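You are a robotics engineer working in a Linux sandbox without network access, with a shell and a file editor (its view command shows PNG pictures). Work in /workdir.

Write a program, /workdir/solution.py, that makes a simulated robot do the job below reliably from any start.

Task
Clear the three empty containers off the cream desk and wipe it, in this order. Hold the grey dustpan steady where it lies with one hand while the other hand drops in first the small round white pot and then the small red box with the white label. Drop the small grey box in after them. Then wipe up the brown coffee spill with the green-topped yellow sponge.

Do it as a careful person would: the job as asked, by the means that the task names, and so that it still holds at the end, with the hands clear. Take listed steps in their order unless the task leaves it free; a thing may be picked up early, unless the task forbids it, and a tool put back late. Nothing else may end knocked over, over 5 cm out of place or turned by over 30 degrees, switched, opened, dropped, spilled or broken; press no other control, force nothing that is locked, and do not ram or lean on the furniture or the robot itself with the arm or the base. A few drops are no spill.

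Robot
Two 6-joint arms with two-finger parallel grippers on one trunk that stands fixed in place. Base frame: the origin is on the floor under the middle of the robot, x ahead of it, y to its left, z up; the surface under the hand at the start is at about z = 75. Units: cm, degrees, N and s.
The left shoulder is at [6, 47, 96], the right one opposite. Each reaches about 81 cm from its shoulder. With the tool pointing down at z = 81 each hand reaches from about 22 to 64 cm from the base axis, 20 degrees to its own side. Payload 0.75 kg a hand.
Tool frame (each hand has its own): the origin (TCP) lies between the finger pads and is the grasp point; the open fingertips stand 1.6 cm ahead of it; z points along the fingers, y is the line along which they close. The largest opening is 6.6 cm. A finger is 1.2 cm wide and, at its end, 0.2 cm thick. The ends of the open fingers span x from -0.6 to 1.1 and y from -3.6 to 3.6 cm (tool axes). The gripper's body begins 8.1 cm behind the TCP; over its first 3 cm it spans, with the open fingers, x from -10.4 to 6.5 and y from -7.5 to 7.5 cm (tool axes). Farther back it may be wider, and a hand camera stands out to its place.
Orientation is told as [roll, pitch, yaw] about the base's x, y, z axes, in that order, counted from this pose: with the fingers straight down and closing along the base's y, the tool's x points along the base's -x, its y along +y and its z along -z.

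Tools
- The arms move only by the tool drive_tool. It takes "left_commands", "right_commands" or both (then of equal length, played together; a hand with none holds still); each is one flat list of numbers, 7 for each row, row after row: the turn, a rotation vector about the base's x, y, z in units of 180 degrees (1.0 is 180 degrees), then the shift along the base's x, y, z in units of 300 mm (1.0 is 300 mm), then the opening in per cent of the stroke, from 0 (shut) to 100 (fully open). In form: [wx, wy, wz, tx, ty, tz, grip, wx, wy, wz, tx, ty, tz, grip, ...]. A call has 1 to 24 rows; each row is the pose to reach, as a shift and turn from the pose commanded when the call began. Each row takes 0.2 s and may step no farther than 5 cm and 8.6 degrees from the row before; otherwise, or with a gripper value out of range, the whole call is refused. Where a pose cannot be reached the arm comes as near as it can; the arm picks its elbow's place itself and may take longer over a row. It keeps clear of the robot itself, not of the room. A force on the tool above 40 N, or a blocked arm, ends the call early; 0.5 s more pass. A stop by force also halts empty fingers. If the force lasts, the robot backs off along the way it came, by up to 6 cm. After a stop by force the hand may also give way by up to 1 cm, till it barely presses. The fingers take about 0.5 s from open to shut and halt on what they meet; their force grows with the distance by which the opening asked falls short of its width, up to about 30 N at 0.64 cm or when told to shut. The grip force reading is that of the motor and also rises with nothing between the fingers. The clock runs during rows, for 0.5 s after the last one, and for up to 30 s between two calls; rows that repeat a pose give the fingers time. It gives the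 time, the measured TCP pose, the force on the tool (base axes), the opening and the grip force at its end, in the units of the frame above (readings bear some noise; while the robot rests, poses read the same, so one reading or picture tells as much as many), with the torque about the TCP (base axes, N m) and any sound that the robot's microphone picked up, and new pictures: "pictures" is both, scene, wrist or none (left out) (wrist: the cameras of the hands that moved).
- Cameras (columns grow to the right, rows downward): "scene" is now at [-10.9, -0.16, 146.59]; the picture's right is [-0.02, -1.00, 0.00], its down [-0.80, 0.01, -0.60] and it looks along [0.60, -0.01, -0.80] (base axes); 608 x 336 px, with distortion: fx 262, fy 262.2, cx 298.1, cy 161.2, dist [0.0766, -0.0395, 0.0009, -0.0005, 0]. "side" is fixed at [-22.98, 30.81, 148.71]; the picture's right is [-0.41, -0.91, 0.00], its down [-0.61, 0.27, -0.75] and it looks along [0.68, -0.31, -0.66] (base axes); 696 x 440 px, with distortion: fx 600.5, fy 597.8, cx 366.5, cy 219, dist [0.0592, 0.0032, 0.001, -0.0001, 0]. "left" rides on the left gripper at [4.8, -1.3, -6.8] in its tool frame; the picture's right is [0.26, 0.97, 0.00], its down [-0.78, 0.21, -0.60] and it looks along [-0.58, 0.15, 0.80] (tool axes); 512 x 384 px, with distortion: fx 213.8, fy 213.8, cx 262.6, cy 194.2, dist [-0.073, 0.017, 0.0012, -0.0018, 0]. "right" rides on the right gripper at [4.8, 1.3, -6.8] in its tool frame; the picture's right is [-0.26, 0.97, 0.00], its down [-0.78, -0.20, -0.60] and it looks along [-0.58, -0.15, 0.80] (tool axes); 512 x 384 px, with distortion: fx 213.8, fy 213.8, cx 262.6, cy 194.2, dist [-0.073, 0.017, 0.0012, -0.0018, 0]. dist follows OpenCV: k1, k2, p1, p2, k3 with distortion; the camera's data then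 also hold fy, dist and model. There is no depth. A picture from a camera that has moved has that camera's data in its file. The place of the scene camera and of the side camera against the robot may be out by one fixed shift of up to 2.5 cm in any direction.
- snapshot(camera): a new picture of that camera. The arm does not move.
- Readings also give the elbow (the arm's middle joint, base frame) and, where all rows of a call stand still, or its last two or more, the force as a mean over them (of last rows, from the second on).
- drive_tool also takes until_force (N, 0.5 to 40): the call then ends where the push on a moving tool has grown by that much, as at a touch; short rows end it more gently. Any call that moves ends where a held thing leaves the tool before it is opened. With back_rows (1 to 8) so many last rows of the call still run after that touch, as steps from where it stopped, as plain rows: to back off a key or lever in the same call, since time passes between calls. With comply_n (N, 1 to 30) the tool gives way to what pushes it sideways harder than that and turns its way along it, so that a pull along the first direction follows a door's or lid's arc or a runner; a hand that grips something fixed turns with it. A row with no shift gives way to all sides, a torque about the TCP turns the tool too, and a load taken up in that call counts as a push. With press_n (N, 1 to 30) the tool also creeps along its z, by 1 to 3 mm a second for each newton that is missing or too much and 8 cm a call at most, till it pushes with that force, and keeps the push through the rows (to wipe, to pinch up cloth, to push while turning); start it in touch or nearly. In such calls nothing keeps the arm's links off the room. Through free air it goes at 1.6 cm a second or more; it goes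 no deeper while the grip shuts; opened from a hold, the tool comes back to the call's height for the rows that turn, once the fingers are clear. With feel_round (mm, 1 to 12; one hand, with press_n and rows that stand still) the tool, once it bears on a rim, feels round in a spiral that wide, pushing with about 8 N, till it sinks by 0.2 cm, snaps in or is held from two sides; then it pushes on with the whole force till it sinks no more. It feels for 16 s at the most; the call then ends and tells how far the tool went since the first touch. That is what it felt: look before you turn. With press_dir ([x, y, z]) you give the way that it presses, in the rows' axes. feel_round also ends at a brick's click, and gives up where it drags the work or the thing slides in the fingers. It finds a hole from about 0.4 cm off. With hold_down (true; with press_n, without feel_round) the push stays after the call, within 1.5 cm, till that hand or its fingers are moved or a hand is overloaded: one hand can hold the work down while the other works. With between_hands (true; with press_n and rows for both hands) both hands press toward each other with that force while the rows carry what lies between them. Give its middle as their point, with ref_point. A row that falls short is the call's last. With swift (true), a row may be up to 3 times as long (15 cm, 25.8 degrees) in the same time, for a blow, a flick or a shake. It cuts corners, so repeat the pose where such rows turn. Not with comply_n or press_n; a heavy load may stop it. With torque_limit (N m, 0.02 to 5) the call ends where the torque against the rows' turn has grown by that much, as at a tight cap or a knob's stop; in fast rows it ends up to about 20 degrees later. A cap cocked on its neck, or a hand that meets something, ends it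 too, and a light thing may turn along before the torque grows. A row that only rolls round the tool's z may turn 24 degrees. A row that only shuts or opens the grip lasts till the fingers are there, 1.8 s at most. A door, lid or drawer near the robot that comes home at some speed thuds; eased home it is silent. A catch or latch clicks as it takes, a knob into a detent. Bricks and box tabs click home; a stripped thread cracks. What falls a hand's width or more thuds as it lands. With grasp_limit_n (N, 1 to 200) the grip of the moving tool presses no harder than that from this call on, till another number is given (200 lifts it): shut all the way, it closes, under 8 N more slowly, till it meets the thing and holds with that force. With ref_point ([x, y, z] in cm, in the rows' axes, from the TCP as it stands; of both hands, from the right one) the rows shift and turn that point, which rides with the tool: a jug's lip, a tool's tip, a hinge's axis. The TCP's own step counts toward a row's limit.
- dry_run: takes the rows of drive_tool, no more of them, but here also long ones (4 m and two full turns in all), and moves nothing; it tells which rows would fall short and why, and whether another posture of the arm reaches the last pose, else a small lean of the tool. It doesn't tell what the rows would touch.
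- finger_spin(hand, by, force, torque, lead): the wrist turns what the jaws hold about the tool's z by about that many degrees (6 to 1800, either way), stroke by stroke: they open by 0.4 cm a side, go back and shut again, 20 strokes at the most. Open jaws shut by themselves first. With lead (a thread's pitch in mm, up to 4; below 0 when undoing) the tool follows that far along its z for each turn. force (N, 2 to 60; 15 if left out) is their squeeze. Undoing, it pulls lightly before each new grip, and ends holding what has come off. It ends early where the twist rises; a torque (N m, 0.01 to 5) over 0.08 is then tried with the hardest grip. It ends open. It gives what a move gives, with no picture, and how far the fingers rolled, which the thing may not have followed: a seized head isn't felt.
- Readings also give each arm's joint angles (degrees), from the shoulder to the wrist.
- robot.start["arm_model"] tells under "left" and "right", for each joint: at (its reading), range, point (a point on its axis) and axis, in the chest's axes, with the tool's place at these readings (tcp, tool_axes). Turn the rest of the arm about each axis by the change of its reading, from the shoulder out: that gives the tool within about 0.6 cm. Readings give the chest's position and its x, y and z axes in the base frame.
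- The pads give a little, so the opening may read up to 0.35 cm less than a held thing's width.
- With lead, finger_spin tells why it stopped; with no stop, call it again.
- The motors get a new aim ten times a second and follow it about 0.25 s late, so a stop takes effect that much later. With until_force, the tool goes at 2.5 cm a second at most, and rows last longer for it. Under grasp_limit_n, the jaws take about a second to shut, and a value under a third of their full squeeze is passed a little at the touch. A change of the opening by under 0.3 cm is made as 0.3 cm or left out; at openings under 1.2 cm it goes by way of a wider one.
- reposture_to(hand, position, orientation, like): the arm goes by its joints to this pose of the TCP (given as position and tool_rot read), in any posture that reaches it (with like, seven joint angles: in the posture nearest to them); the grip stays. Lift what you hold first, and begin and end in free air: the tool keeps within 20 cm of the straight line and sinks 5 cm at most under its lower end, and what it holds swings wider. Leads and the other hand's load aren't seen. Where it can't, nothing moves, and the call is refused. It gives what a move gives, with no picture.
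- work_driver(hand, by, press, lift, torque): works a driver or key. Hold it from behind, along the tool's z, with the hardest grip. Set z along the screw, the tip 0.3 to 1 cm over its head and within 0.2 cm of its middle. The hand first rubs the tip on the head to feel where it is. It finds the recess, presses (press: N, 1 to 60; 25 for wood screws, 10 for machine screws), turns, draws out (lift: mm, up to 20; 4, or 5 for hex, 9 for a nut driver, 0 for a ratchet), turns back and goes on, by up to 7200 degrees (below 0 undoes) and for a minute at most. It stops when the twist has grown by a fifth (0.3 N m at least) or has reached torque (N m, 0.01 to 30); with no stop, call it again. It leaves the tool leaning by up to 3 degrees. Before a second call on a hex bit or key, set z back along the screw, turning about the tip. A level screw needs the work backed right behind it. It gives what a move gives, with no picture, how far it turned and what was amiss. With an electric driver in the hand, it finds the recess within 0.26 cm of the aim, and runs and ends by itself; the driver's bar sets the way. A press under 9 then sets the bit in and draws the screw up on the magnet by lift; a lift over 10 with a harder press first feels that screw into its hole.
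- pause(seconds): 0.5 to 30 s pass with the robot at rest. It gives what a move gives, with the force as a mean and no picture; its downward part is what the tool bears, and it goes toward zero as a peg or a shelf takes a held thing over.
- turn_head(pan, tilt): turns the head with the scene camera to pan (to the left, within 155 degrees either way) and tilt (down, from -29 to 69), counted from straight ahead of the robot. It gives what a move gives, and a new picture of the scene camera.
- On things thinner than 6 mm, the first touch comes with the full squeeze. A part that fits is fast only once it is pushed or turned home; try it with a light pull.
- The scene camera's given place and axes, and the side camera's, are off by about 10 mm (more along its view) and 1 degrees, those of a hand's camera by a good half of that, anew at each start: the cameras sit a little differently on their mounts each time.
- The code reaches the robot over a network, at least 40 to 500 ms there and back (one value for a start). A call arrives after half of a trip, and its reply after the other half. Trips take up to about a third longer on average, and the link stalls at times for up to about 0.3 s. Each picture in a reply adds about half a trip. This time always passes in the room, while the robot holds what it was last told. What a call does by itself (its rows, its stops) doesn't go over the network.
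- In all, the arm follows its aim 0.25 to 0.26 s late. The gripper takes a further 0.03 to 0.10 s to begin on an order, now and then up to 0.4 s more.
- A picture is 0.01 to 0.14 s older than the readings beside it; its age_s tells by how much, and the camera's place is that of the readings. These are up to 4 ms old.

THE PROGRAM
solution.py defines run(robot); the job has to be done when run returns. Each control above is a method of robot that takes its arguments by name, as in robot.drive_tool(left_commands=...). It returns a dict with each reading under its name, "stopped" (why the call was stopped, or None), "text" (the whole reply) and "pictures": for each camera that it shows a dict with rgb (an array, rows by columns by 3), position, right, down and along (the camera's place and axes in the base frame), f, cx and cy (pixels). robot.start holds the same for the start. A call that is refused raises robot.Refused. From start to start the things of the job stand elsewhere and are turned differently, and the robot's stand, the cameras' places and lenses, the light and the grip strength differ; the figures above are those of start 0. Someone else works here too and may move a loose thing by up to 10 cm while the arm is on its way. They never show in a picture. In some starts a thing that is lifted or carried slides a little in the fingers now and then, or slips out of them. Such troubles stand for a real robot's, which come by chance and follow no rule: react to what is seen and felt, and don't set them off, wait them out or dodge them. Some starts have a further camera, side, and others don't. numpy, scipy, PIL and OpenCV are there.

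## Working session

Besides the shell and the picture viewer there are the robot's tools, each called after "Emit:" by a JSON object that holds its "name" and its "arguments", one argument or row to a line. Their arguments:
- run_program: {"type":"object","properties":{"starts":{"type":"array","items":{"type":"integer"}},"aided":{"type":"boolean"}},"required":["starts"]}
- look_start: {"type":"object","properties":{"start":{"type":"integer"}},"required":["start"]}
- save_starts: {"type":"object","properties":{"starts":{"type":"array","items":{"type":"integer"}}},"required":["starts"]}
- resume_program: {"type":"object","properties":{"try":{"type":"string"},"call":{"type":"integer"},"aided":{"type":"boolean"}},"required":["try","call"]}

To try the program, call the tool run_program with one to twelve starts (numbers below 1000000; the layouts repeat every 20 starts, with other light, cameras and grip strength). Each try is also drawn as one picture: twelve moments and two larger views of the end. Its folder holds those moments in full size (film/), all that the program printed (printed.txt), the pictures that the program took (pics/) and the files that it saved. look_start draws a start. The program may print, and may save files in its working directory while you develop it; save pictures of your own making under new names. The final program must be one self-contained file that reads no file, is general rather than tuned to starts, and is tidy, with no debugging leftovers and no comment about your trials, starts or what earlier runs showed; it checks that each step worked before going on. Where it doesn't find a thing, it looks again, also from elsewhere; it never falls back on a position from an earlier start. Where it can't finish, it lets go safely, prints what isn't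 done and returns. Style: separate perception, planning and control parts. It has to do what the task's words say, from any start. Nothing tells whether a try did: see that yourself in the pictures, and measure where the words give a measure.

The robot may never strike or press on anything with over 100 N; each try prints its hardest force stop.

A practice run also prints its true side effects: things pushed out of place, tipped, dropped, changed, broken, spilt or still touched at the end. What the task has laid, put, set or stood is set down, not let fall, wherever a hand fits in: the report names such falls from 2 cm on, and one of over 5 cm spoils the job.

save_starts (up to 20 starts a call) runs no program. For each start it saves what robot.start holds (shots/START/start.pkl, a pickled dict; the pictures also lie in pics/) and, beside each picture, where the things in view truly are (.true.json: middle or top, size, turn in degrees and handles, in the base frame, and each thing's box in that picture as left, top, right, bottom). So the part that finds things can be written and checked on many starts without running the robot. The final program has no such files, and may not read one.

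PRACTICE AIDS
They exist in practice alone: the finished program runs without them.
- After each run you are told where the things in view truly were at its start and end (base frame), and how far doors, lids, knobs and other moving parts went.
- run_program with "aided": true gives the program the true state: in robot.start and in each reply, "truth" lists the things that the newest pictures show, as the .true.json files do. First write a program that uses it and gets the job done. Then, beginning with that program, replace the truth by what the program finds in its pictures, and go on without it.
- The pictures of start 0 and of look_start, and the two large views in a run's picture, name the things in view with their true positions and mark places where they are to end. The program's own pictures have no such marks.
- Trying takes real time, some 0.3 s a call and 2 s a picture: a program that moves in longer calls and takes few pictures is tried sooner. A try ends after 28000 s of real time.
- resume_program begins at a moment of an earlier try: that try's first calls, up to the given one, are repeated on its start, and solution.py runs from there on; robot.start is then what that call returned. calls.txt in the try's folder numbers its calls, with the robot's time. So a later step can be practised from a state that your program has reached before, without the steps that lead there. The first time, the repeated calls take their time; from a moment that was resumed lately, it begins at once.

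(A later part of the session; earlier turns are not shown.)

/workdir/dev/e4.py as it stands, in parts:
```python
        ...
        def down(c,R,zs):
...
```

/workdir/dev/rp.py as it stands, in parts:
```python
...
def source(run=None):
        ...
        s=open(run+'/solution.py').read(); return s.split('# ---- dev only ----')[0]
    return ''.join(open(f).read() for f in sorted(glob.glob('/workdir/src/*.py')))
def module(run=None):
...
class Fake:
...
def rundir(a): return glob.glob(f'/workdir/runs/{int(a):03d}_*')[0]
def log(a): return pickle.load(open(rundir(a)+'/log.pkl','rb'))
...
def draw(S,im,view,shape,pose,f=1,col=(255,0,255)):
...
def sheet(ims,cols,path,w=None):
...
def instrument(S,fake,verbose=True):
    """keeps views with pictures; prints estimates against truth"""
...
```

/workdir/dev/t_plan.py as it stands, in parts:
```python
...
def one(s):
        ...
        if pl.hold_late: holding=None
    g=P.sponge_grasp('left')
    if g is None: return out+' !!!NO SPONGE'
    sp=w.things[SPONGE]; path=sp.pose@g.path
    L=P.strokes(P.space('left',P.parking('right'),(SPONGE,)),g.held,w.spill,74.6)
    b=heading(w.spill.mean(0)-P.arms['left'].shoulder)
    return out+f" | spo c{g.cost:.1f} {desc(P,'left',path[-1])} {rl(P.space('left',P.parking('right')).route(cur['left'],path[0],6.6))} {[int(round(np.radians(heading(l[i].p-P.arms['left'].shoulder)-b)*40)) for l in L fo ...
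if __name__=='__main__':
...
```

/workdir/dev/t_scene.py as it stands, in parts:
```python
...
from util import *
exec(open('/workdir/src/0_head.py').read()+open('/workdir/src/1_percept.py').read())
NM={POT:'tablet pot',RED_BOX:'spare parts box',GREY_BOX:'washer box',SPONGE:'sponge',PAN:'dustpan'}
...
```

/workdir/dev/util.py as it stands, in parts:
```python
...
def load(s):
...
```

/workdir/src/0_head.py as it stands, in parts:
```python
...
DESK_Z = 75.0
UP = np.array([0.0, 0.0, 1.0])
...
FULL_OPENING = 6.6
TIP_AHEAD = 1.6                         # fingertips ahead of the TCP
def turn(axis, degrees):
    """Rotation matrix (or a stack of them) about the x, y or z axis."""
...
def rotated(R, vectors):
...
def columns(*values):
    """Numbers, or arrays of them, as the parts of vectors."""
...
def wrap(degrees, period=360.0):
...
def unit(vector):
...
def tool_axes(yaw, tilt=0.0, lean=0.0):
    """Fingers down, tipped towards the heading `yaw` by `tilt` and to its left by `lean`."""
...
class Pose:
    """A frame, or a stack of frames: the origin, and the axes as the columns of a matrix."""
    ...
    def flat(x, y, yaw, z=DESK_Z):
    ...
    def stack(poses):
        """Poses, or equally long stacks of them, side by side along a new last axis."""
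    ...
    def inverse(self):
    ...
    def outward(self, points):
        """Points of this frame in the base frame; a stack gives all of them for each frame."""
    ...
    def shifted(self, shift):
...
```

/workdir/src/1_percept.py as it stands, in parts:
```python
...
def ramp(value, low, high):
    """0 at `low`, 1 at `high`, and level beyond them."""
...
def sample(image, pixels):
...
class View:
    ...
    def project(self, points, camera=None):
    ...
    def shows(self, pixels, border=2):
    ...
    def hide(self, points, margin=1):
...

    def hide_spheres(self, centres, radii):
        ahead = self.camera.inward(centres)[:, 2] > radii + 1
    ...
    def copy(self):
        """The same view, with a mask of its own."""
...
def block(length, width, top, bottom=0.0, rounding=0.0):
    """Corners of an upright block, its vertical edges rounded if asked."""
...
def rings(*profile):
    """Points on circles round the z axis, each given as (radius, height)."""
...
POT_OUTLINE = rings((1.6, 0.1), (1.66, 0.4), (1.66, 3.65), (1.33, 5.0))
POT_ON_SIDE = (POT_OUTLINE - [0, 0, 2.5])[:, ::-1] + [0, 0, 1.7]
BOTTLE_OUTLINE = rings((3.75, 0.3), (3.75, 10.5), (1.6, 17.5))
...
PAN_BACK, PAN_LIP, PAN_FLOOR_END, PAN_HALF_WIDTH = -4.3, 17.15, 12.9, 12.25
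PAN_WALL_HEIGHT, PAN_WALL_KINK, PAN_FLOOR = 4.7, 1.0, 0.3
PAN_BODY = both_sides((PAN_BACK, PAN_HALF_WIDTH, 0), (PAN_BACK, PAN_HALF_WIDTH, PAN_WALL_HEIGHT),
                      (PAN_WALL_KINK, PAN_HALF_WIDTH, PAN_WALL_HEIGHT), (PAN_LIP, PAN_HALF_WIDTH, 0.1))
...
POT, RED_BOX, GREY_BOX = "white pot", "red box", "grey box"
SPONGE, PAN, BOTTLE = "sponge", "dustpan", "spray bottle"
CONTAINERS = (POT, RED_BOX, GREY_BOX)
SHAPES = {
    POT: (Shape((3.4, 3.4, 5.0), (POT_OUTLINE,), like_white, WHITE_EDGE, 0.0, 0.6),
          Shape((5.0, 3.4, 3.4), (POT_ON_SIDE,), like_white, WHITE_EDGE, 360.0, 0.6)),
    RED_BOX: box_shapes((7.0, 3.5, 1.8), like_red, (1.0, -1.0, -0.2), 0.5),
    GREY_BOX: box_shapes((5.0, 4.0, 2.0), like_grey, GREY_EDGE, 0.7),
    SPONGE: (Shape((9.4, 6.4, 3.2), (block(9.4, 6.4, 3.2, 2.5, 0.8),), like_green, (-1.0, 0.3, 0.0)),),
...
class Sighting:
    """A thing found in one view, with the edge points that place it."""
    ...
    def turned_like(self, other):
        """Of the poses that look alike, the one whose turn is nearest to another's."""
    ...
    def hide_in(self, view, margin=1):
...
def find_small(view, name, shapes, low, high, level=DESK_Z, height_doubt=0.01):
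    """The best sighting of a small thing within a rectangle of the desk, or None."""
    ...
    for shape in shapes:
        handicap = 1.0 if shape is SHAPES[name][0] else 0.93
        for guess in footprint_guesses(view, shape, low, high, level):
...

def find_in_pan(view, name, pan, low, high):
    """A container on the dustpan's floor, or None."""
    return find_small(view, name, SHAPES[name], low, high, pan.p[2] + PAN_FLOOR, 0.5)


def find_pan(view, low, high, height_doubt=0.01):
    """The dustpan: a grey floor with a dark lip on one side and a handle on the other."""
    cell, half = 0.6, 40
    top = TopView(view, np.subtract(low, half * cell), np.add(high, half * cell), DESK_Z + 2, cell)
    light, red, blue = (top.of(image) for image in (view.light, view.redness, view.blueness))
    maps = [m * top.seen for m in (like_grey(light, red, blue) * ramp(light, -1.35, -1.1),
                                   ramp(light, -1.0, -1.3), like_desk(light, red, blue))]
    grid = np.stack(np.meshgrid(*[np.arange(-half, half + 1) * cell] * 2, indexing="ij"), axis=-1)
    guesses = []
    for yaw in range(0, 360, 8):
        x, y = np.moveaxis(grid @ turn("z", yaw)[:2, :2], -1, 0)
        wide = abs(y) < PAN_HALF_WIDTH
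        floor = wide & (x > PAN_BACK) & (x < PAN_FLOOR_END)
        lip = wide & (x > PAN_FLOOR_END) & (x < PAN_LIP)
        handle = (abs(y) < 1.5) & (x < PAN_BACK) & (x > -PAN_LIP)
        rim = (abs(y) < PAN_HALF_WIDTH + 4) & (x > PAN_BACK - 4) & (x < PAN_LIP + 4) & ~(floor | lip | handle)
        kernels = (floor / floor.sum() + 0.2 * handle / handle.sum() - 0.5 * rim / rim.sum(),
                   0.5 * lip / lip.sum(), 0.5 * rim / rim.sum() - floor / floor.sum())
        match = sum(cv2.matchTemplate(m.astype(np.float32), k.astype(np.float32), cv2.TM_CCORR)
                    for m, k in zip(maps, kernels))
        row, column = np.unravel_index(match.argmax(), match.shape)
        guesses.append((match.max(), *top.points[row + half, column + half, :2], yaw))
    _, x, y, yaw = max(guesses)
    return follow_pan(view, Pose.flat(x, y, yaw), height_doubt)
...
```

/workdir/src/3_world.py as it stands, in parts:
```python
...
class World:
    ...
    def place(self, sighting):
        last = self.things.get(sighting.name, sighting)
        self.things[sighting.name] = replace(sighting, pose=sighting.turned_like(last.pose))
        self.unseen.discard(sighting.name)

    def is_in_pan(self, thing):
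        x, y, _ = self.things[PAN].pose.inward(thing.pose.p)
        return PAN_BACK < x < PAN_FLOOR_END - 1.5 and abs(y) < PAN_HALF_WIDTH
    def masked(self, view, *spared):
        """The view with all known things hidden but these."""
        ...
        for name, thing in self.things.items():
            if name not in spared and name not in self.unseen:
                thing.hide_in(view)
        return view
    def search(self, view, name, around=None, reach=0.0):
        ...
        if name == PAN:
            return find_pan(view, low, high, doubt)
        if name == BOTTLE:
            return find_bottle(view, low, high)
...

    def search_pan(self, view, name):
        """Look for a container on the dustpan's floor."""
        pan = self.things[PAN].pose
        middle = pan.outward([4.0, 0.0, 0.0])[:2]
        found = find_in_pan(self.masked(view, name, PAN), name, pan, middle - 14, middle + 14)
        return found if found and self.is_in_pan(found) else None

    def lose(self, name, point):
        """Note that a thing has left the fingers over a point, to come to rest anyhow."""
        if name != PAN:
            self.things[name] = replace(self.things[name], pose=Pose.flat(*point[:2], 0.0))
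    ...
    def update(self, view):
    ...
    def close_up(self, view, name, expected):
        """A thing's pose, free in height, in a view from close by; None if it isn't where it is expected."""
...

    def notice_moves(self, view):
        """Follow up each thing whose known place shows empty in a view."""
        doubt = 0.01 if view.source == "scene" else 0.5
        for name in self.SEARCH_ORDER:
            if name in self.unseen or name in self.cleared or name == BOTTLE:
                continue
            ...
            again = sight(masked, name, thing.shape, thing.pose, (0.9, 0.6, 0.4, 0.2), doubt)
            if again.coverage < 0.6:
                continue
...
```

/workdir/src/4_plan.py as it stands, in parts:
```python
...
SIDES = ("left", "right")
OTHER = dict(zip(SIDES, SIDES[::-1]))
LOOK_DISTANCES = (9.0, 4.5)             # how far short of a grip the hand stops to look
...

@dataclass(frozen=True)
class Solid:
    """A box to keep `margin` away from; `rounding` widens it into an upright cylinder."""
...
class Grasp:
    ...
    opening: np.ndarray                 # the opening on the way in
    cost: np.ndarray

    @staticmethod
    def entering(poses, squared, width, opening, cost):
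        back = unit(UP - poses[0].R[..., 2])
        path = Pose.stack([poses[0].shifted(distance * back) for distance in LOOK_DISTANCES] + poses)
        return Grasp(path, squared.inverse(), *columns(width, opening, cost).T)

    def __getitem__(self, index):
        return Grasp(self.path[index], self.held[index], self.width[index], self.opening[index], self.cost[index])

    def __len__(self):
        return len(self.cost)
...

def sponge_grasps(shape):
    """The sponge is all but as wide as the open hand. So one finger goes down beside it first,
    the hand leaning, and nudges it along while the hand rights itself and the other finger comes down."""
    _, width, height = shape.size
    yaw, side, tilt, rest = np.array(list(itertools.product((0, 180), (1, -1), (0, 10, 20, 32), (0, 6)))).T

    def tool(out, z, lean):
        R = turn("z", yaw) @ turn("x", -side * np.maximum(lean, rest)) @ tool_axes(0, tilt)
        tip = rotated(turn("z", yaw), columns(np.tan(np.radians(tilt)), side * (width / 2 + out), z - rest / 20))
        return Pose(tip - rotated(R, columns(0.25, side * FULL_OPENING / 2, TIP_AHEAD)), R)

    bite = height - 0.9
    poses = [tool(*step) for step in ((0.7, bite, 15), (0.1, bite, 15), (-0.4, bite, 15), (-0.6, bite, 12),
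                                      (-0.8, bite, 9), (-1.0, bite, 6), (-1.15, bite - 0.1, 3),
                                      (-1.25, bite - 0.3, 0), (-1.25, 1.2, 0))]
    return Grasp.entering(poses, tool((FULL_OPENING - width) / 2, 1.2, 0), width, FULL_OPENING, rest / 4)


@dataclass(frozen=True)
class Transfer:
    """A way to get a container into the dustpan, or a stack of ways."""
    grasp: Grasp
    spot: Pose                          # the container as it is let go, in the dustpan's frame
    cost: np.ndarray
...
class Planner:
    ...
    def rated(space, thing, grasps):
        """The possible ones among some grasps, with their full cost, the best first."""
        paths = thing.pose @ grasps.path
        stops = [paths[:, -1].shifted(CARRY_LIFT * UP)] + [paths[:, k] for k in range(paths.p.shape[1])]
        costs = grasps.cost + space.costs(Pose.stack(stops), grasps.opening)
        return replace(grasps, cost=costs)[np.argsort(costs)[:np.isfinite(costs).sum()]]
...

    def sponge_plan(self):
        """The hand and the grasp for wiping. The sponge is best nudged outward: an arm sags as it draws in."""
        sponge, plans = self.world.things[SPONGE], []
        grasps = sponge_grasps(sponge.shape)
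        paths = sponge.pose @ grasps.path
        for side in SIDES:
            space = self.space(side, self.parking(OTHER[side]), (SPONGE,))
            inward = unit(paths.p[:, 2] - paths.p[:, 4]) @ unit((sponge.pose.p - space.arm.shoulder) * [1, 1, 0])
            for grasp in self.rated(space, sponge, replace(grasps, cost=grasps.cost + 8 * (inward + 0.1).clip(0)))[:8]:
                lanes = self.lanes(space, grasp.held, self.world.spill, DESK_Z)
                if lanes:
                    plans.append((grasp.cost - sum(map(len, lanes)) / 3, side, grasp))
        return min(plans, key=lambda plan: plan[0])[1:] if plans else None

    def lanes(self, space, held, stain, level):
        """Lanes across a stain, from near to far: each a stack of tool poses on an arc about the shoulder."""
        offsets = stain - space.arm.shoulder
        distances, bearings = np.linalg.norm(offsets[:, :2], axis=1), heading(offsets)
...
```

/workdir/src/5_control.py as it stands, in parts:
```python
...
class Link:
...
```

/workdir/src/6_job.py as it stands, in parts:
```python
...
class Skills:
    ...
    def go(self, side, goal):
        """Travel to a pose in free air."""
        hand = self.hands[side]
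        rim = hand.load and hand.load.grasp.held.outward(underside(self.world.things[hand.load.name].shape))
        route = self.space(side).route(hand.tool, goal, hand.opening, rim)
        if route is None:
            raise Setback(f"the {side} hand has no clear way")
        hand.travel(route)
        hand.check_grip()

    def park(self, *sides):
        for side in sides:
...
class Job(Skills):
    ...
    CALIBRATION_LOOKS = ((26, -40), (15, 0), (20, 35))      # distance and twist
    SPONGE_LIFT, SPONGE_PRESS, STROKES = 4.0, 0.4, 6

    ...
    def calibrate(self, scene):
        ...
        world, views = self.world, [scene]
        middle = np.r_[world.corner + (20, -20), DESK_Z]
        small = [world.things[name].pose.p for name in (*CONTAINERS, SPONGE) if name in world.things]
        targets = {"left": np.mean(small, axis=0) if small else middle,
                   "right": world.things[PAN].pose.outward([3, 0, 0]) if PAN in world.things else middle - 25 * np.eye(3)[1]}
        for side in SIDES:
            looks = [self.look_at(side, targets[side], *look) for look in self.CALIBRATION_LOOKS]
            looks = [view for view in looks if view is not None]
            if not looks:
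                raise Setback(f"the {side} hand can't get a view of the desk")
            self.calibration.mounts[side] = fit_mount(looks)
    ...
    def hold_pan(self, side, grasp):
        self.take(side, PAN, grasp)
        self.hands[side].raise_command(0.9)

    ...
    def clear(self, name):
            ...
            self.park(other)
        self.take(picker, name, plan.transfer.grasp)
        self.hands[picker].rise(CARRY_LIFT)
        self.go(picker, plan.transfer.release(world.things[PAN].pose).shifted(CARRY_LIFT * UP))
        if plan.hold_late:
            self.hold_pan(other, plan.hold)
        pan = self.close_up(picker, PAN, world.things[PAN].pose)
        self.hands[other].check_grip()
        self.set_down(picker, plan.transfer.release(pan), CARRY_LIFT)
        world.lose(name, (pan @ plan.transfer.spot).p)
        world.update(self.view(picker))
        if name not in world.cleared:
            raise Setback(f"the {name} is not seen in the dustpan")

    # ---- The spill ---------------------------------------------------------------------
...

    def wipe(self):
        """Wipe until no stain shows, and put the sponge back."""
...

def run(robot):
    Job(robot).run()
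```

View /workdir/view/t.png

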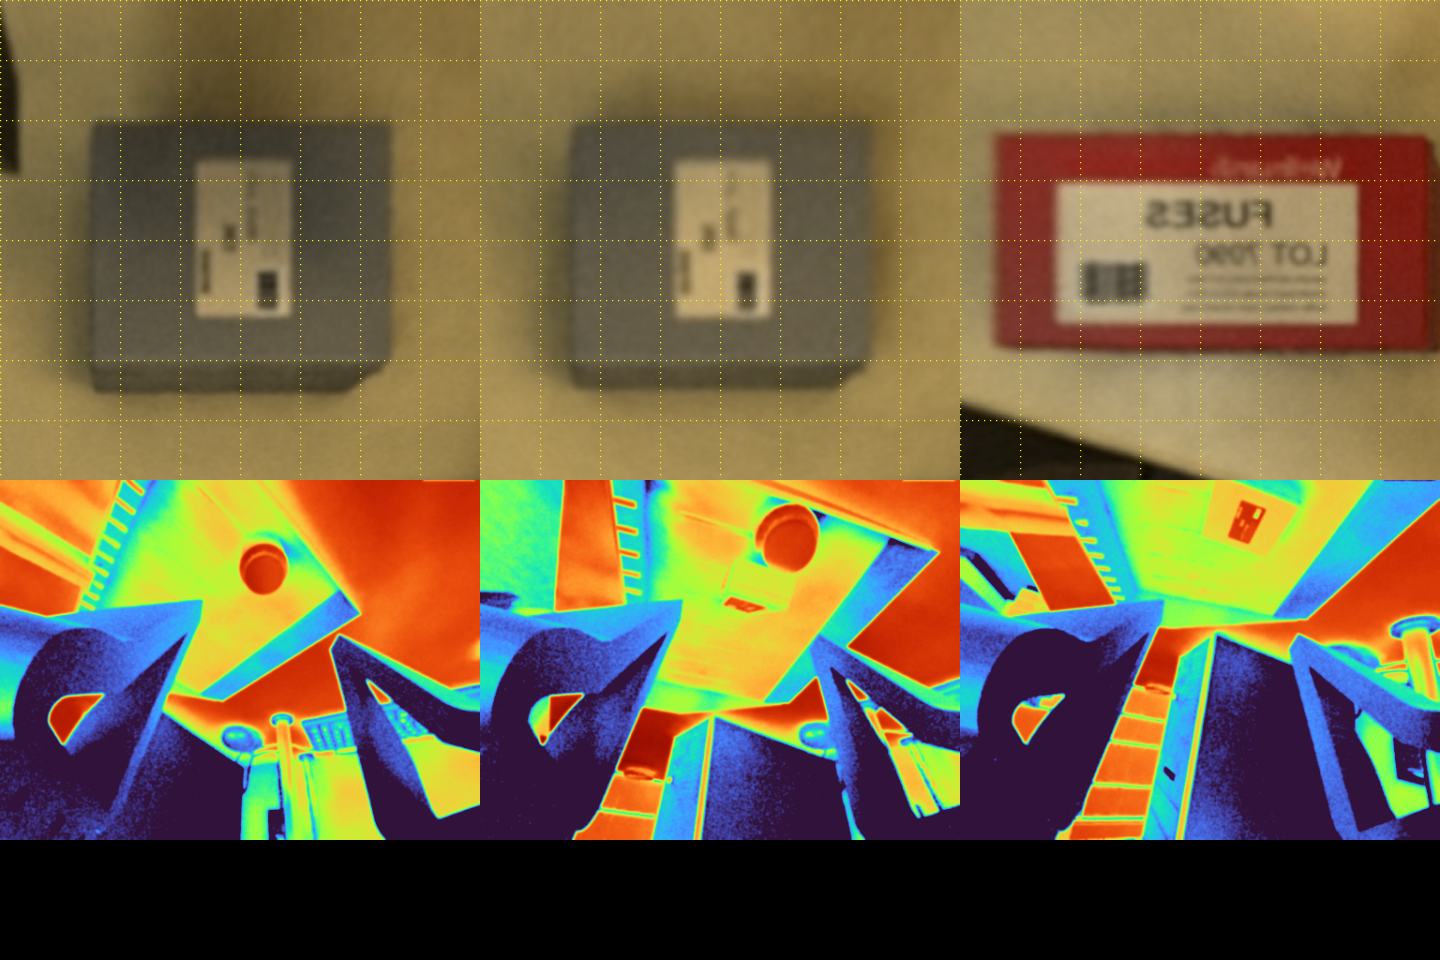

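```bash
cd /workdir; ls runs/011_start0/film runs/011_start0/pics | tail -30 | tr '\n' ' '; python - <<'EOF'
import sys; sys.path.insert(0,'/workdir/dev')
from rp import *
L=log(11)
for i,(n,k,r) in enumerate(L):
    for t in r.get('truth',[]):
        if t['name']=='sponge' and i>160: print(i,t)
EOF
```

```text
131_left.json 131_left.png 137_scene.json 137_scene.png 139_left.json 139_left.png 144_left.json 144_left.png 154_left.json 154_left.png 166_scene.json 166_scene.png 168_left.json 168_left.png 173_left.json 173_left.png 182_left.json 182_left.png 192_left.json 192_left.png 193_scene.json 193_scene.png 194_scene.json 194_scene.png 196_left.json 196_left.png 201_left.json 201_left.png 254_scene.json 254_scene.png 161 {'name': 'sponge', 'centre': [49.3, 28.0, 76.6], 'corners': [[54.1, 25.6, 75.3], [53.4, 31.5, 75.3], [44.5, 30.4, 76.7], [45.2, 24.4, 75.3]], 'top_z': 78.2}
162 {'name': 'sponge', 'centre': [49.3, 28.0, 76.6], 'corners': [[54.1, 25.6, 75.3], [53.4, 31.5, 75.3], [44.5, 30.4, 76.7], [45.2, 24.4, 75.3]], 'top_z': 78.2}
163 {'name': 'sponge', 'centre': [49.3, 28.0, 76.6], 'corners': [[54.1, 25.6, 75.3], [53.4, 31.5, 75.3], [44.5, 30.4, 76.7], [45.2, 24.4, 75.3]], 'top_z': 78.2}
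164 {'name': 'sponge', 'centre': [49.3, 28.0, 76.6], 'corners': [[54.1, 25.6, 75.3], [53.4, 31.5, 75.3], [44.5, 30.4, 76.7], [45.2, 24.4, 75.3]], 'top_z': 78.2}
165 {'name': 'sponge', 'centre': [49.3, 28.0, 76.6], 'corners': [[54.1, 25.6, 75.3], [53.4, 31.5, 75.3], [44.5, 30.4, 76.7], [45.2, 24.4, 75.3]], 'top_z': 78.2}
166 {'name': 'sponge', 'centre': [49.3, 28.0, 76.6], 'corners': [[54.1, 25.6, 75.3], [53.4, 31.5, 75.3], [44.5, 30.4, 76.7], [45.2, 24.4, 75.3]], 'top_z': 78.2}
167 {'name': 'sponge', 'centre': [49.3, 28.0, 76.6], 'corners': [[54.1, 25.6, 75.3], [53.4, 31.5, 75.3], [44.5, 30.4, 76.7], [45.2, 24.4, 75.3]], 'top_z': 78.2}
168 {'name': 'sponge', 'centre': [49.3, 28.0, 76.6], 'corners': [[54.1, 25.6, 75.3], [53.4, 31.5, 75.3], [44.5, 30.4, 76.7], [45.2, 24.4, 75.3]], 'top_z': 78.2}
169 {'name': 'sponge', 'centre': [49.3, 28.0, 76.6], 'corners': [[54.1, 25.6, 75.3], [53.4, 31.5, 75.3], [44.5, 30.4, 76.7], [45.2, 24.4, 75.3]], 'top_z': 78.2}
170 {'name': 'sponge', 'centre': [49.3, 28.0, 76.6], 'corners': [[54.1, 25.6, 75.3], [53.4, 31.5, 75.3], [44.5, 30.4, 76.7], [45.2, 24.4, 75.3]], 'top_z': 78.2}
171 {'name': 'sponge', 'centre': [49.3, 28.0, 76.6], 'corners': [[54.1, 25.6, 75.3], [53.4, 31.5, 75.3], [44.5, 30.4, 76.7], [45.2, 24.4, 75.3]], 'top_z': 78.2}
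172 {'name': 'sponge', 'centre': [49.3, 28.0, 76.6], 'corners': [[54.1, 25.6, 75.3], [53.4, 31.5, 75.3], [44.5, 30.4, 76.7], [45.2, 24.4, 75.3]], 'top_z': 78.2}
173 {'name': 'sponge', 'centre': [49.3, 28.0, 76.6], 'corners': [[54.1, 25.6, 75.3], [53.4, 31.5, 75.3], [44.5, 30.4, 76.7], [45.2, 24.4, 75.3]], 'top_z': 78.2}
174 {'name': 'sponge', 'centre': [49.3, 28.0, 76.6], 'corners': [[54.1, 25.6, 75.3], [53.4, 31.5, 75.3], [44.5, 30.4, 76.7], [45.2, 24.4, 75.3]], 'top_z': 78.2}
175 {'name': 'sponge', 'centre': [49.3, 28.0, 76.6], 'corners': [[54.1, 25.6, 75.3], [53.4, 31.5, 75.3], [44.5, 30.4, 76.7], [45.2, 24.4, 75.3]], 'top_z': 78.2}
176 {'name': 'sponge', 'centre': [49.3, 28.0, 76.6], 'corners': [[54.1, 25.6, 75.3], [53.4, 31.5, 75.3], [44.5, 30.4, 76.7], [45.2, 24.4, 75.3]], 'top_z': 78.2}
177 {'name': 'sponge', 'centre': [49.3, 28.0, 76.6], 'corners': [[54.1, 25.6, 75.3], [53.4, 31.5, 75.3], [44.5, 30.4, 76.7], [45.2, 24.4, 75.3]], 'top_z': 78.2}
178 {'name': 'sponge', 'centre': [49.3, 28.0, 76.6], 'corners': [[54.1, 25.6, 75.3], [53.4, 31.5, 75.3], [44.5, 30.4, 76.7], [45.2, 24.4, 75.3]], 'top_z': 78.2}
179 {'name': 'sponge', 'centre': [49.3, 28.0, 76.6], 'corners': [[54.1, 25.6, 75.3], [53.4, 31.5, 75.3], [44.5, 30.4, 76.7], [45.2, 24.4, 75.3]], 'top_z': 78.2}
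180 {'name': 'sponge', 'centre': [49.5, 27.4, 76.7], 'corners': [[54.3, 25.0, 77.9], [53.5, 31.0, 75.5], [44.6, 29.9, 75.5], [45.4, 23.9, 77.9]], 'top_z': 78.3}
181 {'name': 'sponge', 'centre': [49.5, 27.3, 76.7], 'corners': [[54.4, 24.9, 77.9], [53.5, 30.9, 75.4], [44.6, 29.6, 75.4], [45.5, 23.6, 77.9]], 'top_z': 78.3}
182 {'name': 'sponge', 'centre': [49.5, 27.1, 76.6], 'corners': [[54.4, 24.9, 77.9], [53.4, 30.8, 75.4], [44.5, 29.3, 75.3], [45.5, 23.4, 77.9]], 'top_z': 78.2}
183 {'name': 'sponge', 'centre': [49.5, 27.0, 76.6], 'corners': [[54.4, 24.7, 77.9], [53.5, 30.6, 75.3], [44.6, 29.3, 75.3], [45.5, 23.4, 77.9]], 'top_z': 78.2}
184 {'name': 'sponge', 'centre': [49.5, 26.7, 76.6], 'corners': [[54.3, 24.4, 77.9], [53.5, 30.3, 75.3], [44.6, 29.1, 75.3], [45.5, 23.1, 77.9]], 'top_z': 78.2}
185 {'name': 'sponge', 'centre': [49.5, 26.6, 76.6], 'corners': [[54.3, 24.3, 77.9], [53.4, 30.3, 75.3], [44.6, 28.9, 75.3], [45.5, 23.0, 77.9]], 'top_z': 78.2}
186 {'name': 'sponge', 'centre': [49.5, 26.7, 76.6], 'corners': [[54.3, 24.4, 75.3], [53.4, 30.3, 75.3], [44.6, 29.0, 75.3], [45.5, 23.0, 75.3]], 'top_z': 78.2}
187 {'name': 'sponge', 'centre': [49.6, 26.6, 76.6], 'corners': [[54.3, 24.2, 75.3], [53.3, 30.3, 75.4], [44.9, 29.1, 75.4], [45.8, 22.9, 75.3]], 'top_z': 78.3}
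188 {'name': 'sponge', 'centre': [49.1, 26.8, 80.5], 'corners': [[53.9, 24.5, 81.6], [52.8, 30.6, 79.1], [44.4, 29.3, 79.4], [45.4, 23.1, 79.3]], 'top_z': 82.3}
189 {'name': 'sponge', 'centre': [31.8, 22.1, 80.4], 'corners': [[37.1, 21.3, 81.6], [30.8, 27.3, 79.2], [26.6, 22.6, 79.3], [32.8, 16.9, 79.1]], 'top_z': 82.3}
190 {'name': 'sponge', 'centre': [32.3, 21.3, 79.7], 'corners': [[37.6, 20.7, 78.5], [31.1, 26.5, 80.8], [27.1, 21.8, 78.3], [33.3, 16.1, 78.6]], 'top_z': 81.5}
191 {'name': 'sponge', 'centre': [32.0, 21.6, 77.2], 'corners': [[37.3, 21.0, 75.9], [31.1, 26.8, 75.8], [26.8, 22.1, 75.9], [32.9, 16.4, 76.0]], 'top_z': 79.0}
192 {'name': 'sponge', 'centre': [32.0, 21.6, 76.6], 'corners': [[37.2, 21.0, 75.3], [30.9, 26.8, 75.3], [26.7, 22.3, 75.3], [33.0, 16.4, 75.3]], 'top_z': 78.2}
193 {'name': 'sponge', 'centre': [35.7, 25.7, 76.6], 'corners': [[41.0, 25.9, 75.4], [33.9, 30.7, 75.3], [30.4, 25.6, 77.8], [37.5, 20.7, 77.9]], 'top_z': 78.3}
194 {'name': 'sponge', 'centre': [32.5, 21.9, 76.6], 'corners': [[37.8, 21.3, 75.4], [31.5, 27.1, 75.4], [27.3, 22.5, 77.8], [33.6, 16.7, 77.9]], 'top_z': 78.3}
195 {'name': 'sponge', 'centre': [31.6, 22.2, 81.0], 'corners': [[36.9, 21.4, 82.1], [30.6, 27.4, 79.9], [26.3, 22.8, 80.0], [32.8, 17.0, 82.2]], 'top_z': 82.8}
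196 {'name': 'sponge', 'centre': [32.3, 21.4, 81.3], 'corners': [[37.6, 20.6, 82.5], [31.4, 26.5, 80.0], [27.1, 21.9, 80.1], [33.3, 16.2, 80.0]], 'top_z': 83.1}
197 {'name': 'sponge', 'centre': [32.8, 20.9, 78.5], 'corners': [[38.1, 20.4, 77.2], [31.9, 26.1, 77.2], [27.6, 21.5, 77.3], [33.8, 15.7, 77.3]], 'top_z': 80.4}
198 {'name': 'sponge', 'centre': [33.0, 20.7, 77.3], 'corners': [[38.3, 20.2, 76.0], [32.1, 25.9, 76.0], [27.7, 21.3, 76.1], [33.9, 15.5, 76.1]], 'top_z': 79.2}
199 {'name': 'sponge', 'centre': [33.0, 20.7, 76.6], 'corners': [[38.3, 20.0, 75.4], [32.0, 25.8, 75.3], [27.8, 21.3, 75.3], [34.1, 15.5, 75.4]], 'top_z': 78.2}
200 {'name': 'sponge', 'centre': [33.0, 20.7, 76.6], 'corners': [[38.3, 20.0, 75.4], [32.0, 25.8, 75.3], [27.8, 21.4, 75.3], [34.1, 15.5, 75.4]], 'top_z': 78.2}
201 {'name': 'sponge', 'centre': [36.3, 25.2, 76.6], 'corners': [[41.7, 25.3, 75.4], [34.6, 30.1, 75.3], [31.0, 25.1, 77.8], [38.1, 20.2, 77.9]], 'top_z': 78.3}
202 {'name': 'sponge', 'centre': [33.1, 21.1, 76.6], 'corners': [[38.4, 20.5, 75.4], [32.1, 26.3, 75.4], [27.9, 21.8, 77.8], [34.2, 15.9, 77.9]], 'top_z': 78.3}
203 {'name': 'sponge', 'centre': [32.1, 21.4, 81.0], 'corners': [[37.4, 20.6, 82.1], [31.1, 26.6, 79.9], [26.8, 22.0, 80.0], [33.3, 16.2, 82.1]], 'top_z': 82.8}
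204 {'name': 'sponge', 'centre': [33.1, 20.6, 81.2], 'corners': [[38.3, 19.8, 82.4], [32.1, 25.8, 80.0], [27.8, 21.1, 80.1], [34.0, 15.4, 80.0]], 'top_z': 83.1}
205 {'name': 'sponge', 'centre': [33.5, 20.3, 78.5], 'corners': [[38.8, 19.5, 79.7], [32.6, 25.5, 77.2], [28.3, 20.9, 77.3], [34.5, 15.1, 77.2]], 'top_z': 80.3}
206 {'name': 'sponge', 'centre': [33.6, 20.1, 77.2], 'corners': [[38.9, 19.6, 75.9], [32.7, 25.3, 76.0], [28.4, 20.7, 76.1], [34.6, 14.9, 76.0]], 'top_z': 79.1}
207 {'name': 'sponge', 'centre': [33.8, 19.9, 76.6], 'corners': [[39.1, 19.3, 76.7], [32.8, 25.1, 75.4], [28.6, 20.6, 75.4], [34.8, 14.7, 75.4]], 'top_z': 78.2}
208 {'name': 'sponge', 'centre': [33.8, 20.0, 76.6], 'corners': [[39.1, 19.3, 75.3], [32.7, 25.1, 75.3], [28.6, 20.6, 75.3], [34.9, 14.8, 75.4]], 'top_z': 78.2}
209 {'name': 'sponge', 'centre': [40.3, 29.8, 76.6], 'corners': [[45.5, 30.8, 77.8], [37.7, 34.3, 77.8], [35.1, 28.7, 75.4], [42.9, 25.1, 75.4]], 'top_z': 78.3}
210 {'name': 'sponge', 'centre': [33.9, 20.7, 76.6], 'corners': [[39.2, 20.1, 75.4], [32.9, 25.8, 75.4], [28.7, 21.3, 77.8], [35.0, 15.5, 77.9]], 'top_z': 78.3}
211 {'name': 'sponge', 'centre': [33.0, 20.9, 80.9], 'corners': [[38.2, 20.1, 82.0], [32.0, 26.1, 79.8], [27.7, 21.5, 79.9], [34.2, 15.7, 82.0]], 'top_z': 82.7}
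212 {'name': 'sponge', 'centre': [49.1, 28.3, 82.4], 'corners': [[53.7, 25.7, 81.1], [52.8, 32.0, 81.1], [44.5, 30.8, 81.2], [45.3, 24.6, 81.2]], 'top_z': 84.3}
213 {'name': 'sponge', 'centre': [49.3, 28.1, 79.6], 'corners': [[53.9, 25.6, 78.2], [53.0, 31.9, 78.2], [44.6, 30.6, 78.4], [45.5, 24.4, 78.4]], 'top_z': 81.4}
214 {'name': 'sponge', 'centre': [49.7, 27.9, 78.3], 'corners': [[54.3, 25.4, 77.0], [53.4, 31.6, 76.9], [45.0, 30.4, 77.0], [45.9, 24.1, 77.1]], 'top_z': 80.1}
215 {'name': 'sponge', 'centre': [49.7, 27.9, 77.2], 'corners': [[54.4, 25.4, 75.9], [53.4, 31.6, 75.9], [45.1, 30.4, 75.9], [46.0, 24.2, 76.1]], 'top_z': 79.1}
216 {'name': 'sponge', 'centre': [49.7, 27.9, 76.7], 'corners': [[54.4, 25.4, 75.4], [53.5, 31.6, 75.4], [45.0, 30.4, 75.4], [45.9, 24.2, 75.5]], 'top_z': 78.4}
217 {'name': 'sponge', 'centre': [49.7, 27.9, 76.6], 'corners': [[54.5, 25.6, 75.3], [53.7, 31.5, 76.7], [44.8, 30.2, 77.9], [45.6, 24.3, 75.3]], 'top_z': 78.2}
218 {'name': 'sponge', 'centre': [48.8, 30.1, 76.6], 'corners': [[53.4, 27.2, 77.9], [53.1, 33.2, 77.9], [44.2, 32.9, 77.9], [44.4, 26.9, 77.9]], 'top_z': 78.2}
219 {'name': 'sponge', 'centre': [48.8, 30.1, 76.6], 'corners': [[53.4, 27.2, 77.9], [53.1, 33.2, 77.9], [44.2, 32.9, 77.9], [44.4, 26.9, 77.9]], 'top_z': 78.2}
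220 {'name': 'sponge', 'centre': [48.8, 30.1, 76.6], 'corners': [[53.4, 27.2, 77.9], [53.1, 33.2, 77.9], [44.2, 32.9, 77.9], [44.4, 26.9, 77.9]], 'top_z': 78.2}
221 {'name': 'sponge', 'centre': [48.8, 30.1, 76.6], 'corners': [[53.4, 27.2, 77.9], [53.1, 33.2, 77.9], [44.2, 32.9, 77.9], [44.4, 26.9, 77.9]], 'top_z': 78.2}
222 {'name': 'sponge', 'centre': [48.8, 30.1, 76.6], 'corners': [[53.4, 27.2, 77.9], [53.1, 33.2, 77.9], [44.2, 32.9, 77.9], [44.4, 26.9, 77.9]], 'top_z': 78.2}
223 {'name': 'sponge', 'centre': [48.8, 30.1, 76.6], 'corners': [[53.4, 27.2, 77.9], [53.1, 33.2, 77.9], [44.2, 32.9, 77.9], [44.4, 26.9, 77.9]], 'top_z': 78.2}
```

```bash
cd /workdir; python - <<'EOF'
def sub(p,*pairs):
    p='/workdir/src/'+p; s=open(p).read()
    for a,b in pairs:
        assert s.count(a)==1,(p,a,s.count(a)); s=s.replace(a,b)
    open(p,'w').write(s)
def between(p,a,b,new):
    p='/workdir/src/'+p; s=open(p).read(); i=s.index(a); j=s.index(b,i) if b else len(s); open(p,'w').write(s[:i]+new+s[j:])
open('/workdir/dev/ed.py','w').write('''def sub(p,*pairs):
    p='/workdir/src/'+p; s=open(p).read()
    for a,b in pairs:
        assert s.count(a)==1,(p,a,s.count(a)); s=s.replace(a,b)
    open(p,'w').write(s)
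def between(p,a,b,new):
    p='/workdir/src/'+p; s=open(p).read(); i=s.index(a); j=s.index(b,i) if b else len(s); open(p,'w').write(s[:i]+new+s[j:])
''')
between('1_percept.py','def find_in_pan(','def find_pan(','''def find_in_pan(view, name, pan, low, high):
    """A container on the dustpan's grey floor, or None. The pot shows by its lid, the grey box by its label."""
    view = view.copy()
    view.show_only(pan.outward(PAN_BODY))
    spots = columns(*np.meshgrid(np.arange(0, PAN_FLOOR_END), np.arange(-10, 11)), PAN_FLOOR).reshape(-1, 3)
    pixels = view.project(pan.outward(spots))
    if view.shows(pixels).sum() < 30:
        return None
    floor = np.median(sample(view.light, pixels[view.shows(pixels)]))

    def like_bright(light, red, blue):
        return ramp(light - floor, 0.25, 0.55) * ramp(abs(red), 0.3, 0.2)

    def bright(shape, **changes):
        return replace(shape, likeness=like_bright, contrast=(1.0, 1.0, 1.0), colour_fill=0.6, **changes)

    shapes = SHAPES[name]
    if name == POT:
        marks = (bright(shapes[0], parts=(POT_LID,)), bright(shapes[1]))
    elif name == GREY_BOX:
        marks = (bright(shapes[0], parts=(GREY_LABEL,), size=np.ptp(GREY_LABEL, axis=0) + [0, 0, 2.4]),)
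    else:
        marks = shapes
    found = find_small(view, name, marks, low, high, pan.p[2] + PAN_FLOOR)
    return found and replace(found, shape=shapes[marks.index(found.shape)])


''')
sub('1_percept.py',
("handicap = 1.0 if shape is SHAPES[name][0] else 0.93","handicap = 1.0 if shape is shapes[0] else 0.93"),
('''POT_ON_SIDE =''','''POT_LID = rings((1.5, 3.9), (1.33, 5.0))
GREY_LABEL = block(1.6, 2.6, 2.0, 2.0)
POT_ON_SIDE ='''),
('''    def hide_spheres(''','''    def show_only(self, points):
        """Leave out all but the convex hull of these points."""
        before, self.hidden = self.hidden, np.zeros_like(self.hidden)
        self.hide(points, 0)
        self.hidden = np.maximum(before, 1 - self.hidden)

    def hide_spheres('''))

between('3_world.py','    def search_pan(','    def lose(','''    def search_pan(self, view, name):
        """Look for a container on the dustpan's floor, first where it came down."""
        pan, view = self.things[PAN].pose, self.masked(view, name, PAN)
        for middle, reach in ((self.things[name].pose.p[:2], 4), (pan.outward([4.0, 0.0, 0.0])[:2], 15)):
            found = find_in_pan(view, name, pan, middle - reach, middle + reach)
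            if found and self.is_in_pan(found):
                return found
        return None

''')
sub('3_world.py',
('''        self.things[sighting.name] = replace(sighting, pose=sighting.turned_like(last.pose))
        self.unseen.discard(sighting.name)
''','''        self.things[sighting.name] = replace(sighting, pose=sighting.turned_like(last.pose))
        self.unseen.discard(sighting.name)
        for name in self.cleared if sighting.name == PAN else ():
            self.things[name].pose = sighting.pose @ last.pose.inverse() @ self.things[name].pose
'''),
('''            return find_pan(view, low, high, doubt)
        if name == BOTTLE:''','''            found = find_pan(view, low, high, doubt)
            return found if found and found.coverage > 0.5 else None
        if name == BOTTLE:'''),
('''            if again.coverage < 0.6:''','''            if again.coverage < (0.35 if name == PAN and view.source == "scene" else 0.6):'''),
('''            if name not in spared and name not in self.unseen:
''','''            if name not in spared and name not in self.unseen:
'''))

sub('4_plan.py',
('''    cost: np.ndarray

    @staticmethod
    def entering(poses, squared, width, opening, cost):
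        back = unit(UP - poses[0].R[..., 2])
        path = Pose.stack([poses[0].shifted(distance * back) for distance in LOOK_DISTANCES] + poses)
        return Grasp(path, squared.inverse(), *columns(width, opening, cost).T)

    def __getitem__(self, index):
        return Grasp(self.path[index], self.held[index], self.width[index], self.opening[index], self.cost[index])
''','''    cost: np.ndarray
    way_out: Pose                       # tool poses in the thing's frame from the grip on, before the hand rises

    @staticmethod
    def entering(poses, squared, width, opening, cost, way_out=()):
        back = unit(UP - poses[0].R[..., 2])
        path = Pose.stack([poses[0].shifted(distance * back) for distance in LOOK_DISTANCES] + poses)
        return Grasp(path, squared.inverse(), *columns(width, opening, cost).T, Pose.stack([squared, *way_out]))

    def __getitem__(self, index):
        return Grasp(*(part[index] for part in vars(self).values()))
'''),
('''        paths = thing.pose @ grasps.path
        stops = [paths[:, -1].shifted(CARRY_LIFT * UP)] + [paths[:, k] for k in range(paths.p.shape[1])]
''','''        paths, ways_out = thing.pose @ grasps.path, thing.pose @ grasps.way_out
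        stops = [ways_out[:, k] for k in range(1, ways_out.p.shape[1])] + [paths[:, -1].shifted(CARRY_LIFT * UP)]
        stops += [paths[:, k] for k in range(paths.p.shape[1])]
'''))
between('4_plan.py','def sponge_grasps(','@dataclass(frozen=True)\nclass Transfer','''def sponge_grasps(shape):
    """The sponge is all but as wide as the open hand. So one finger goes down beside it first,
    the hand leaning, and nudges it along while the hand rights itself and the other finger comes down.
    To leave it, the hand leans again and draws out one finger after the other."""
    _, width, height = shape.size
    yaw, first_in, last_out, tilt = np.array(list(itertools.product((0, 180), (1, -1), (1, -1), (0, 10, 20, 32)))).T

    def tool(side, out, z, lean):
        R = turn("z", yaw) @ turn("x", -side * lean) @ tool_axes(0, tilt)
        tip = rotated(turn("z", yaw), columns(np.tan(np.radians(tilt)), side * (width / 2 + out), z))
        return Pose(tip - rotated(R, columns(0.25, side * FULL_OPENING / 2, TIP_AHEAD)), R)

    bite = height - 0.9
    way_in = [tool(first_in, *step) for step in (
        (0.7, bite, 15), (0.1, bite, 15), (-0.4, bite, 15), (-0.6, bite, 12), (-0.8, bite, 9), (-1.0, bite, 6),
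        (-1.15, bite - 0.1, 3), (-1.25, bite - 0.3, 0), (-1.25, 1.2, 0))]
    way_out = [tool(last_out, *step) for step in (
        (0.0, 1.4, 6), (-0.2, 1.6, 12), (-0.4, 1.8, 17), (-0.5, 2.0, 22), (0.3, 2.2, 22), (1.0, 2.4, 22))]
    squared = tool(first_in, (FULL_OPENING - width) / 2, 1.2, 0)
    return Grasp.entering(way_in, squared, width, FULL_OPENING, tilt / 20, way_out)


''')
between('4_plan.py','    def sponge_plan(','    def lanes(','''    def sponge_plan(self):
        """The hand and grasp for wiping. An arm sags as it draws in, so the wrist had best swing outward."""
        sponge, plans = self.world.things[SPONGE], []
        grasps = sponge_grasps(sponge.shape)
        ends = (grasps.path[:, 2], grasps.path[:, -1], grasps.way_out[:, -1])
        wrists = np.array([(sponge.pose @ end).outward([[0, 0, -20.0]])[:, 0] for end in ends])
        for side in SIDES:
            space = self.space(side, self.parking(OTHER[side]), (SPONGE,))
            reaches = np.linalg.norm((wrists - space.arm.shoulder)[..., :2], axis=-1)
            drawing_in = [1.2, 0.4] @ (0.5 - np.diff(reaches, axis=0)).clip(0)
            for grasp in self.rated(space, sponge, replace(grasps, cost=grasps.cost + drawing_in))[:10]:
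                lanes = self.lanes(space, grasp.held, self.world.spill, DESK_Z)
                if lanes:
                    plans.append((grasp.cost - sum(map(len, lanes)) / 3, side, grasp))
        return min(plans, key=lambda plan: plan[0])[1:] if plans else None

''')
sub('6_job.py',
('''        hand = self.hands[side]
        hand.let_go()
        hand.rise(CARRY_LIFT)
        hand.set_opening(FULL_OPENING)
''','''        hand = self.hands[side]
        grasp = hand.load.grasp
        resting = hand.tool @ grasp.held
        hand.let_go()
        for tool in grasp.way_out[1:]:
            hand.step(resting @ tool)
        hand.rise(CARRY_LIFT)
        hand.set_opening(FULL_OPENING)
'''),
('raise_command(0.9)','raise_command(0.5)'),
('''        self.take(picker, name, plan.transfer.grasp)
        self.hands[picker].rise(CARRY_LIFT)
        self.go(picker, plan.transfer.release(world.things[PAN].pose).shifted(CARRY_LIFT * UP))
        if plan.hold_late:
            self.hold_pan(other, plan.hold)
        pan = self.close_up(picker, PAN, world.things[PAN].pose)
        self.hands[other].check_grip()
        self.set_down(picker, plan.transfer.release(pan), CARRY_LIFT)
        world.lose(name, (pan @ plan.transfer.spot).p)
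        world.update(self.view(picker))
        if name not in world.cleared:
            raise Setback(f"the {name} is not seen in the dustpan")
''','''        pan = world.things[PAN].pose
        self.take(picker, name, plan.transfer.grasp)
        self.hands[picker].rise(CARRY_LIFT)
        self.go(picker, plan.transfer.release(pan).shifted(CARRY_LIFT * UP))
        if plan.hold_late:
            self.hold_pan(other, plan.hold)
        if self.holder() is None:
            world.notice_moves(self.view("scene"), PAN)
        if PAN in world.unseen or np.linalg.norm(world.things[PAN].pose.p - pan.p) > 1.5:
            raise Setback("the dustpan has been moved")
        self.hands[other].check_grip()
        self.set_down(picker, plan.transfer.release(pan), CARRY_LIFT)
        world.lose(name, (pan @ plan.transfer.spot).p)
        world.update(self.view(picker))
        if name in world.unseen:
            self.locate(name)
        if name not in world.cleared:
            raise Setback(f"the {name} has missed the dustpan")
'''),
('SPONGE_LIFT, SPONGE_PRESS, STROKES = 4.0, 0.4, 6','SPONGE_LIFT, SPONGE_PRESS, STROKES = 4.0, 0.4, 4'),
)
between('6_job.py','''        middle = np.r_[world.corner + (20, -20), DESK_Z]''','''            looks = [view for''','''        small = [world.things[name].pose.p for name in (*CONTAINERS, SPONGE) if name in world.things]
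        targets = {"left": np.mean(small, axis=0) if small else np.r_[world.corner + (20, -20), DESK_Z],
                   "right": (world.things[PAN].pose.outward([3, 0, 0]) if PAN in world.things
                             else np.r_[world.corner + (15, -42), DESK_Z])}
        for side in SIDES:
            looks = [self.look_at(side, targets[side], *look) for look in self.CALIBRATION_LOOKS]
            looks.append(self.look_at(side, targets[OTHER[side]], 18))
''')
between('6_job.py','''    def wipe(self):''','def run(robot)','''    def sponge_is_home(self):
        pose, home = self.world.things[SPONGE].pose, self.sponge_home
        return home is None or np.linalg.norm((pose.p - home.p)[:2]) < 3.5 and abs(wrap(pose.yaw - home.yaw, 180)) < 22

    def wipe(self):
        """Wipe until no stain shows, and put the sponge back."""
        for _ in range(self.ATTEMPTS):
            stain = self.look_for_stain()
            if SPONGE in self.world.unseen:
                self.locate(SPONGE)
            if stain is None and self.sponge_is_home():
                return
            plan = self.planner.sponge_plan()
            if plan is None:
                raise Stuck("no hand can wipe with the sponge")
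            side, grasp = plan
            self.park(OTHER[side])
            self.take(side, SPONGE, grasp)
            if self.sponge_home is None:
                self.sponge_home = self.hands[side].load.origin
            self.hands[side].rise(self.SPONGE_LIFT)
            if stain is not None:
                self.scrub(side, stain)
            self.put_back(side, self.sponge_home, self.SPONGE_LIFT + 1)
            self.park(side)
        raise Stuck("the stain stays")


''')
sub('3_world.py',('''    def notice_moves(self, view):
        """Follow up each thing whose known place shows empty in a view."""''','''    def notice_moves(self, view, *names):
        """Follow up each thing, or each of these, whose known place shows empty in a view."""'''),
('''        for name in self.SEARCH_ORDER:
            if name in self.unseen or name in self.cleared or name == BOTTLE:''','''        for name in names or self.SEARCH_ORDER:
            if name in self.unseen or name in self.cleared or name == BOTTLE:'''))
EOF
cat > dev/t_inpan.py <<'EOF'
import sys; sys.path.insert(0,'/workdir/dev')
from rp import *
S0=module(rundir(11)); fake=Fake(log(11)); V=instrument(S0,fake,False); S0.run(fake); V={v.call:v for v in V}
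S=module(); ims=[]
pan=S.Pose.flat(38.0,-11.9,22)
for c,n in ((58,S.POT),(110,S.POT),(110,S.RED_BOX),(165,S.GREY_BOX),(84,S.POT),(141,S.RED_BOX),(221,S.GREY_BOX),(141,S.GREY_BOX),(58,S.GREY_BOX),(21,S.POT),(14,S.POT),(14,S.GREY_BOX)):
    if c not in V: continue
    v=V[c]; v.__class__=S.View; v=v.copy()
    if n==S.GREY_BOX and c>50: S.Sighting(S.POT,S.SHAPES[S.POT][0],S.Pose.flat(38.5,-.7,0,75.3) if c>100 else S.Pose.flat(39.5,-1.9,0,75.3),v).hide_in(v)
    m=pan.outward([4,0,0])[:2]
    f=S.find_in_pan(v,n,pan,m-15,m+15); im=v.bgr.copy()
    print(c,n,f and (f.pose.p.round(1),round(f.pose.yaw),round(f.score,2),f.shape.size))
    if f: draw(S,im,v,f.shape,f.pose)
    ims.append(im)
sheet(ims,4,'view/t.png',480)
EOF
python dev/t_inpan.py; python - <<'EOF'
import re
p='/workdir/dev/t_plan.py'; s=open(p).read()
s=s.replace("g=P.sponge_grasp('left')","hh,g=P.sponge_plan() or (None,None)").replace("P.strokes(","P.lanes(").replace('| spo c{','| spo {hh} c{')
open(p,'w').write(s)
EOF
python dev/t_plan.py | grep -o "| spo.*\|!!!.*"
```

```text
Setback: the dustpan is not where it was.
Setback: the dustpan is not where it was.
Done.
58 white pot (array([39.2, -1.2, 75.3]), 0, np.float64(0.75), (3.4, 3.4, 5.0))
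110 white pot (array([38.6,  0. , 75.3]), 0, np.float64(0.87), (3.4, 3.4, 5.0))
110 red box (array([39.8, -5. , 75.3]), 21, np.float64(0.64), (7.0, 3.5, 1.8))
165 grey box (array([43.8, -9.3, 75.3]), 15, np.float64(0.95), (5.0, 4.0, 2.0))
84 white pot (array([39.1, -2.1, 75.3]), 0, np.float64(0.82), (3.4, 3.4, 5.0))
141 red box (array([37.7, -3. , 75.3]), 0, np.float64(0.62), (3.5, 1.8, 7.0))
221 grey box (array([43.7, -9.8, 75.3]), -166, np.float64(0.96), (5.0, 4.0, 2.0))
141 grey box None
58 grey box None
21 white pot None
14 white pot None
14 grey box None
| spo left c2.0 [48 32  0  0] 16 [-8, 4, -8, 4, -8, 5]
| spo left c0.5 [56  7  0  0] 16 [-7, 3, -7, 4, -7, 4]
| spo left c1.9 [56 47 20  0] 17 [-8, 4, -8, 4]
| spo left c10.6 [45 57  0  0] 16 [-8, 6, -8, 7, -8, 7]
| spo left c6.6 [ 58 -69   0   0] 16 [-8, 6, -8, 7, -8, 7]
| spo left c1.3 [52 -4  0  0] 10 [-7, 4, -7, 5, -7, 6]
| spo left c4.2 [ 52 -54   0   0] 24 [-8, 6, -8, 7, -8, 7]
| spo left c3.1 [ 54 -19   0   0] 18 [-7, 6, -7, 6, -7, 6]
| spo left c0.1 [53 15  0  0] 15 [-8, 6, -8, 7, -8, 7]
| spo left c3.5 [ 60 -22  10   0] 17 [-7, 3, -7, 4, -7, 5]
| spo left c7.8 [53 86 20  0] 22 [-8, 4, -8, 4]
| spo left c6.4 [ 55 -71   0   0] 16 [-7, 4, -7, 5, -7, 6]
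| spo left c0.7 [ 51 -47   0   0] 14 [-8, 6, -8, 7, -8, 7]
| spo left c2.9 [ 54 -38   0   0] 12 [-7, 4, -7, 5, -7, 6]
!!!NO SPONGE
| spo left c2.0 [51 68 10  0] 13 [-8, 4, -8, 4, -8, 5]
| spo left c4.2 [ 52 -54   0   0] 14 [-7, 4, -7, 5, -7, 6]
| spo left c1.2 [ 46 -68   0   0] 15 [-8, 4, -8, 4, -8, 5]
| spo left c4.4 [ 58 -33  10   0] 16 [-7, 3, -7, 4, -7, 5]
```

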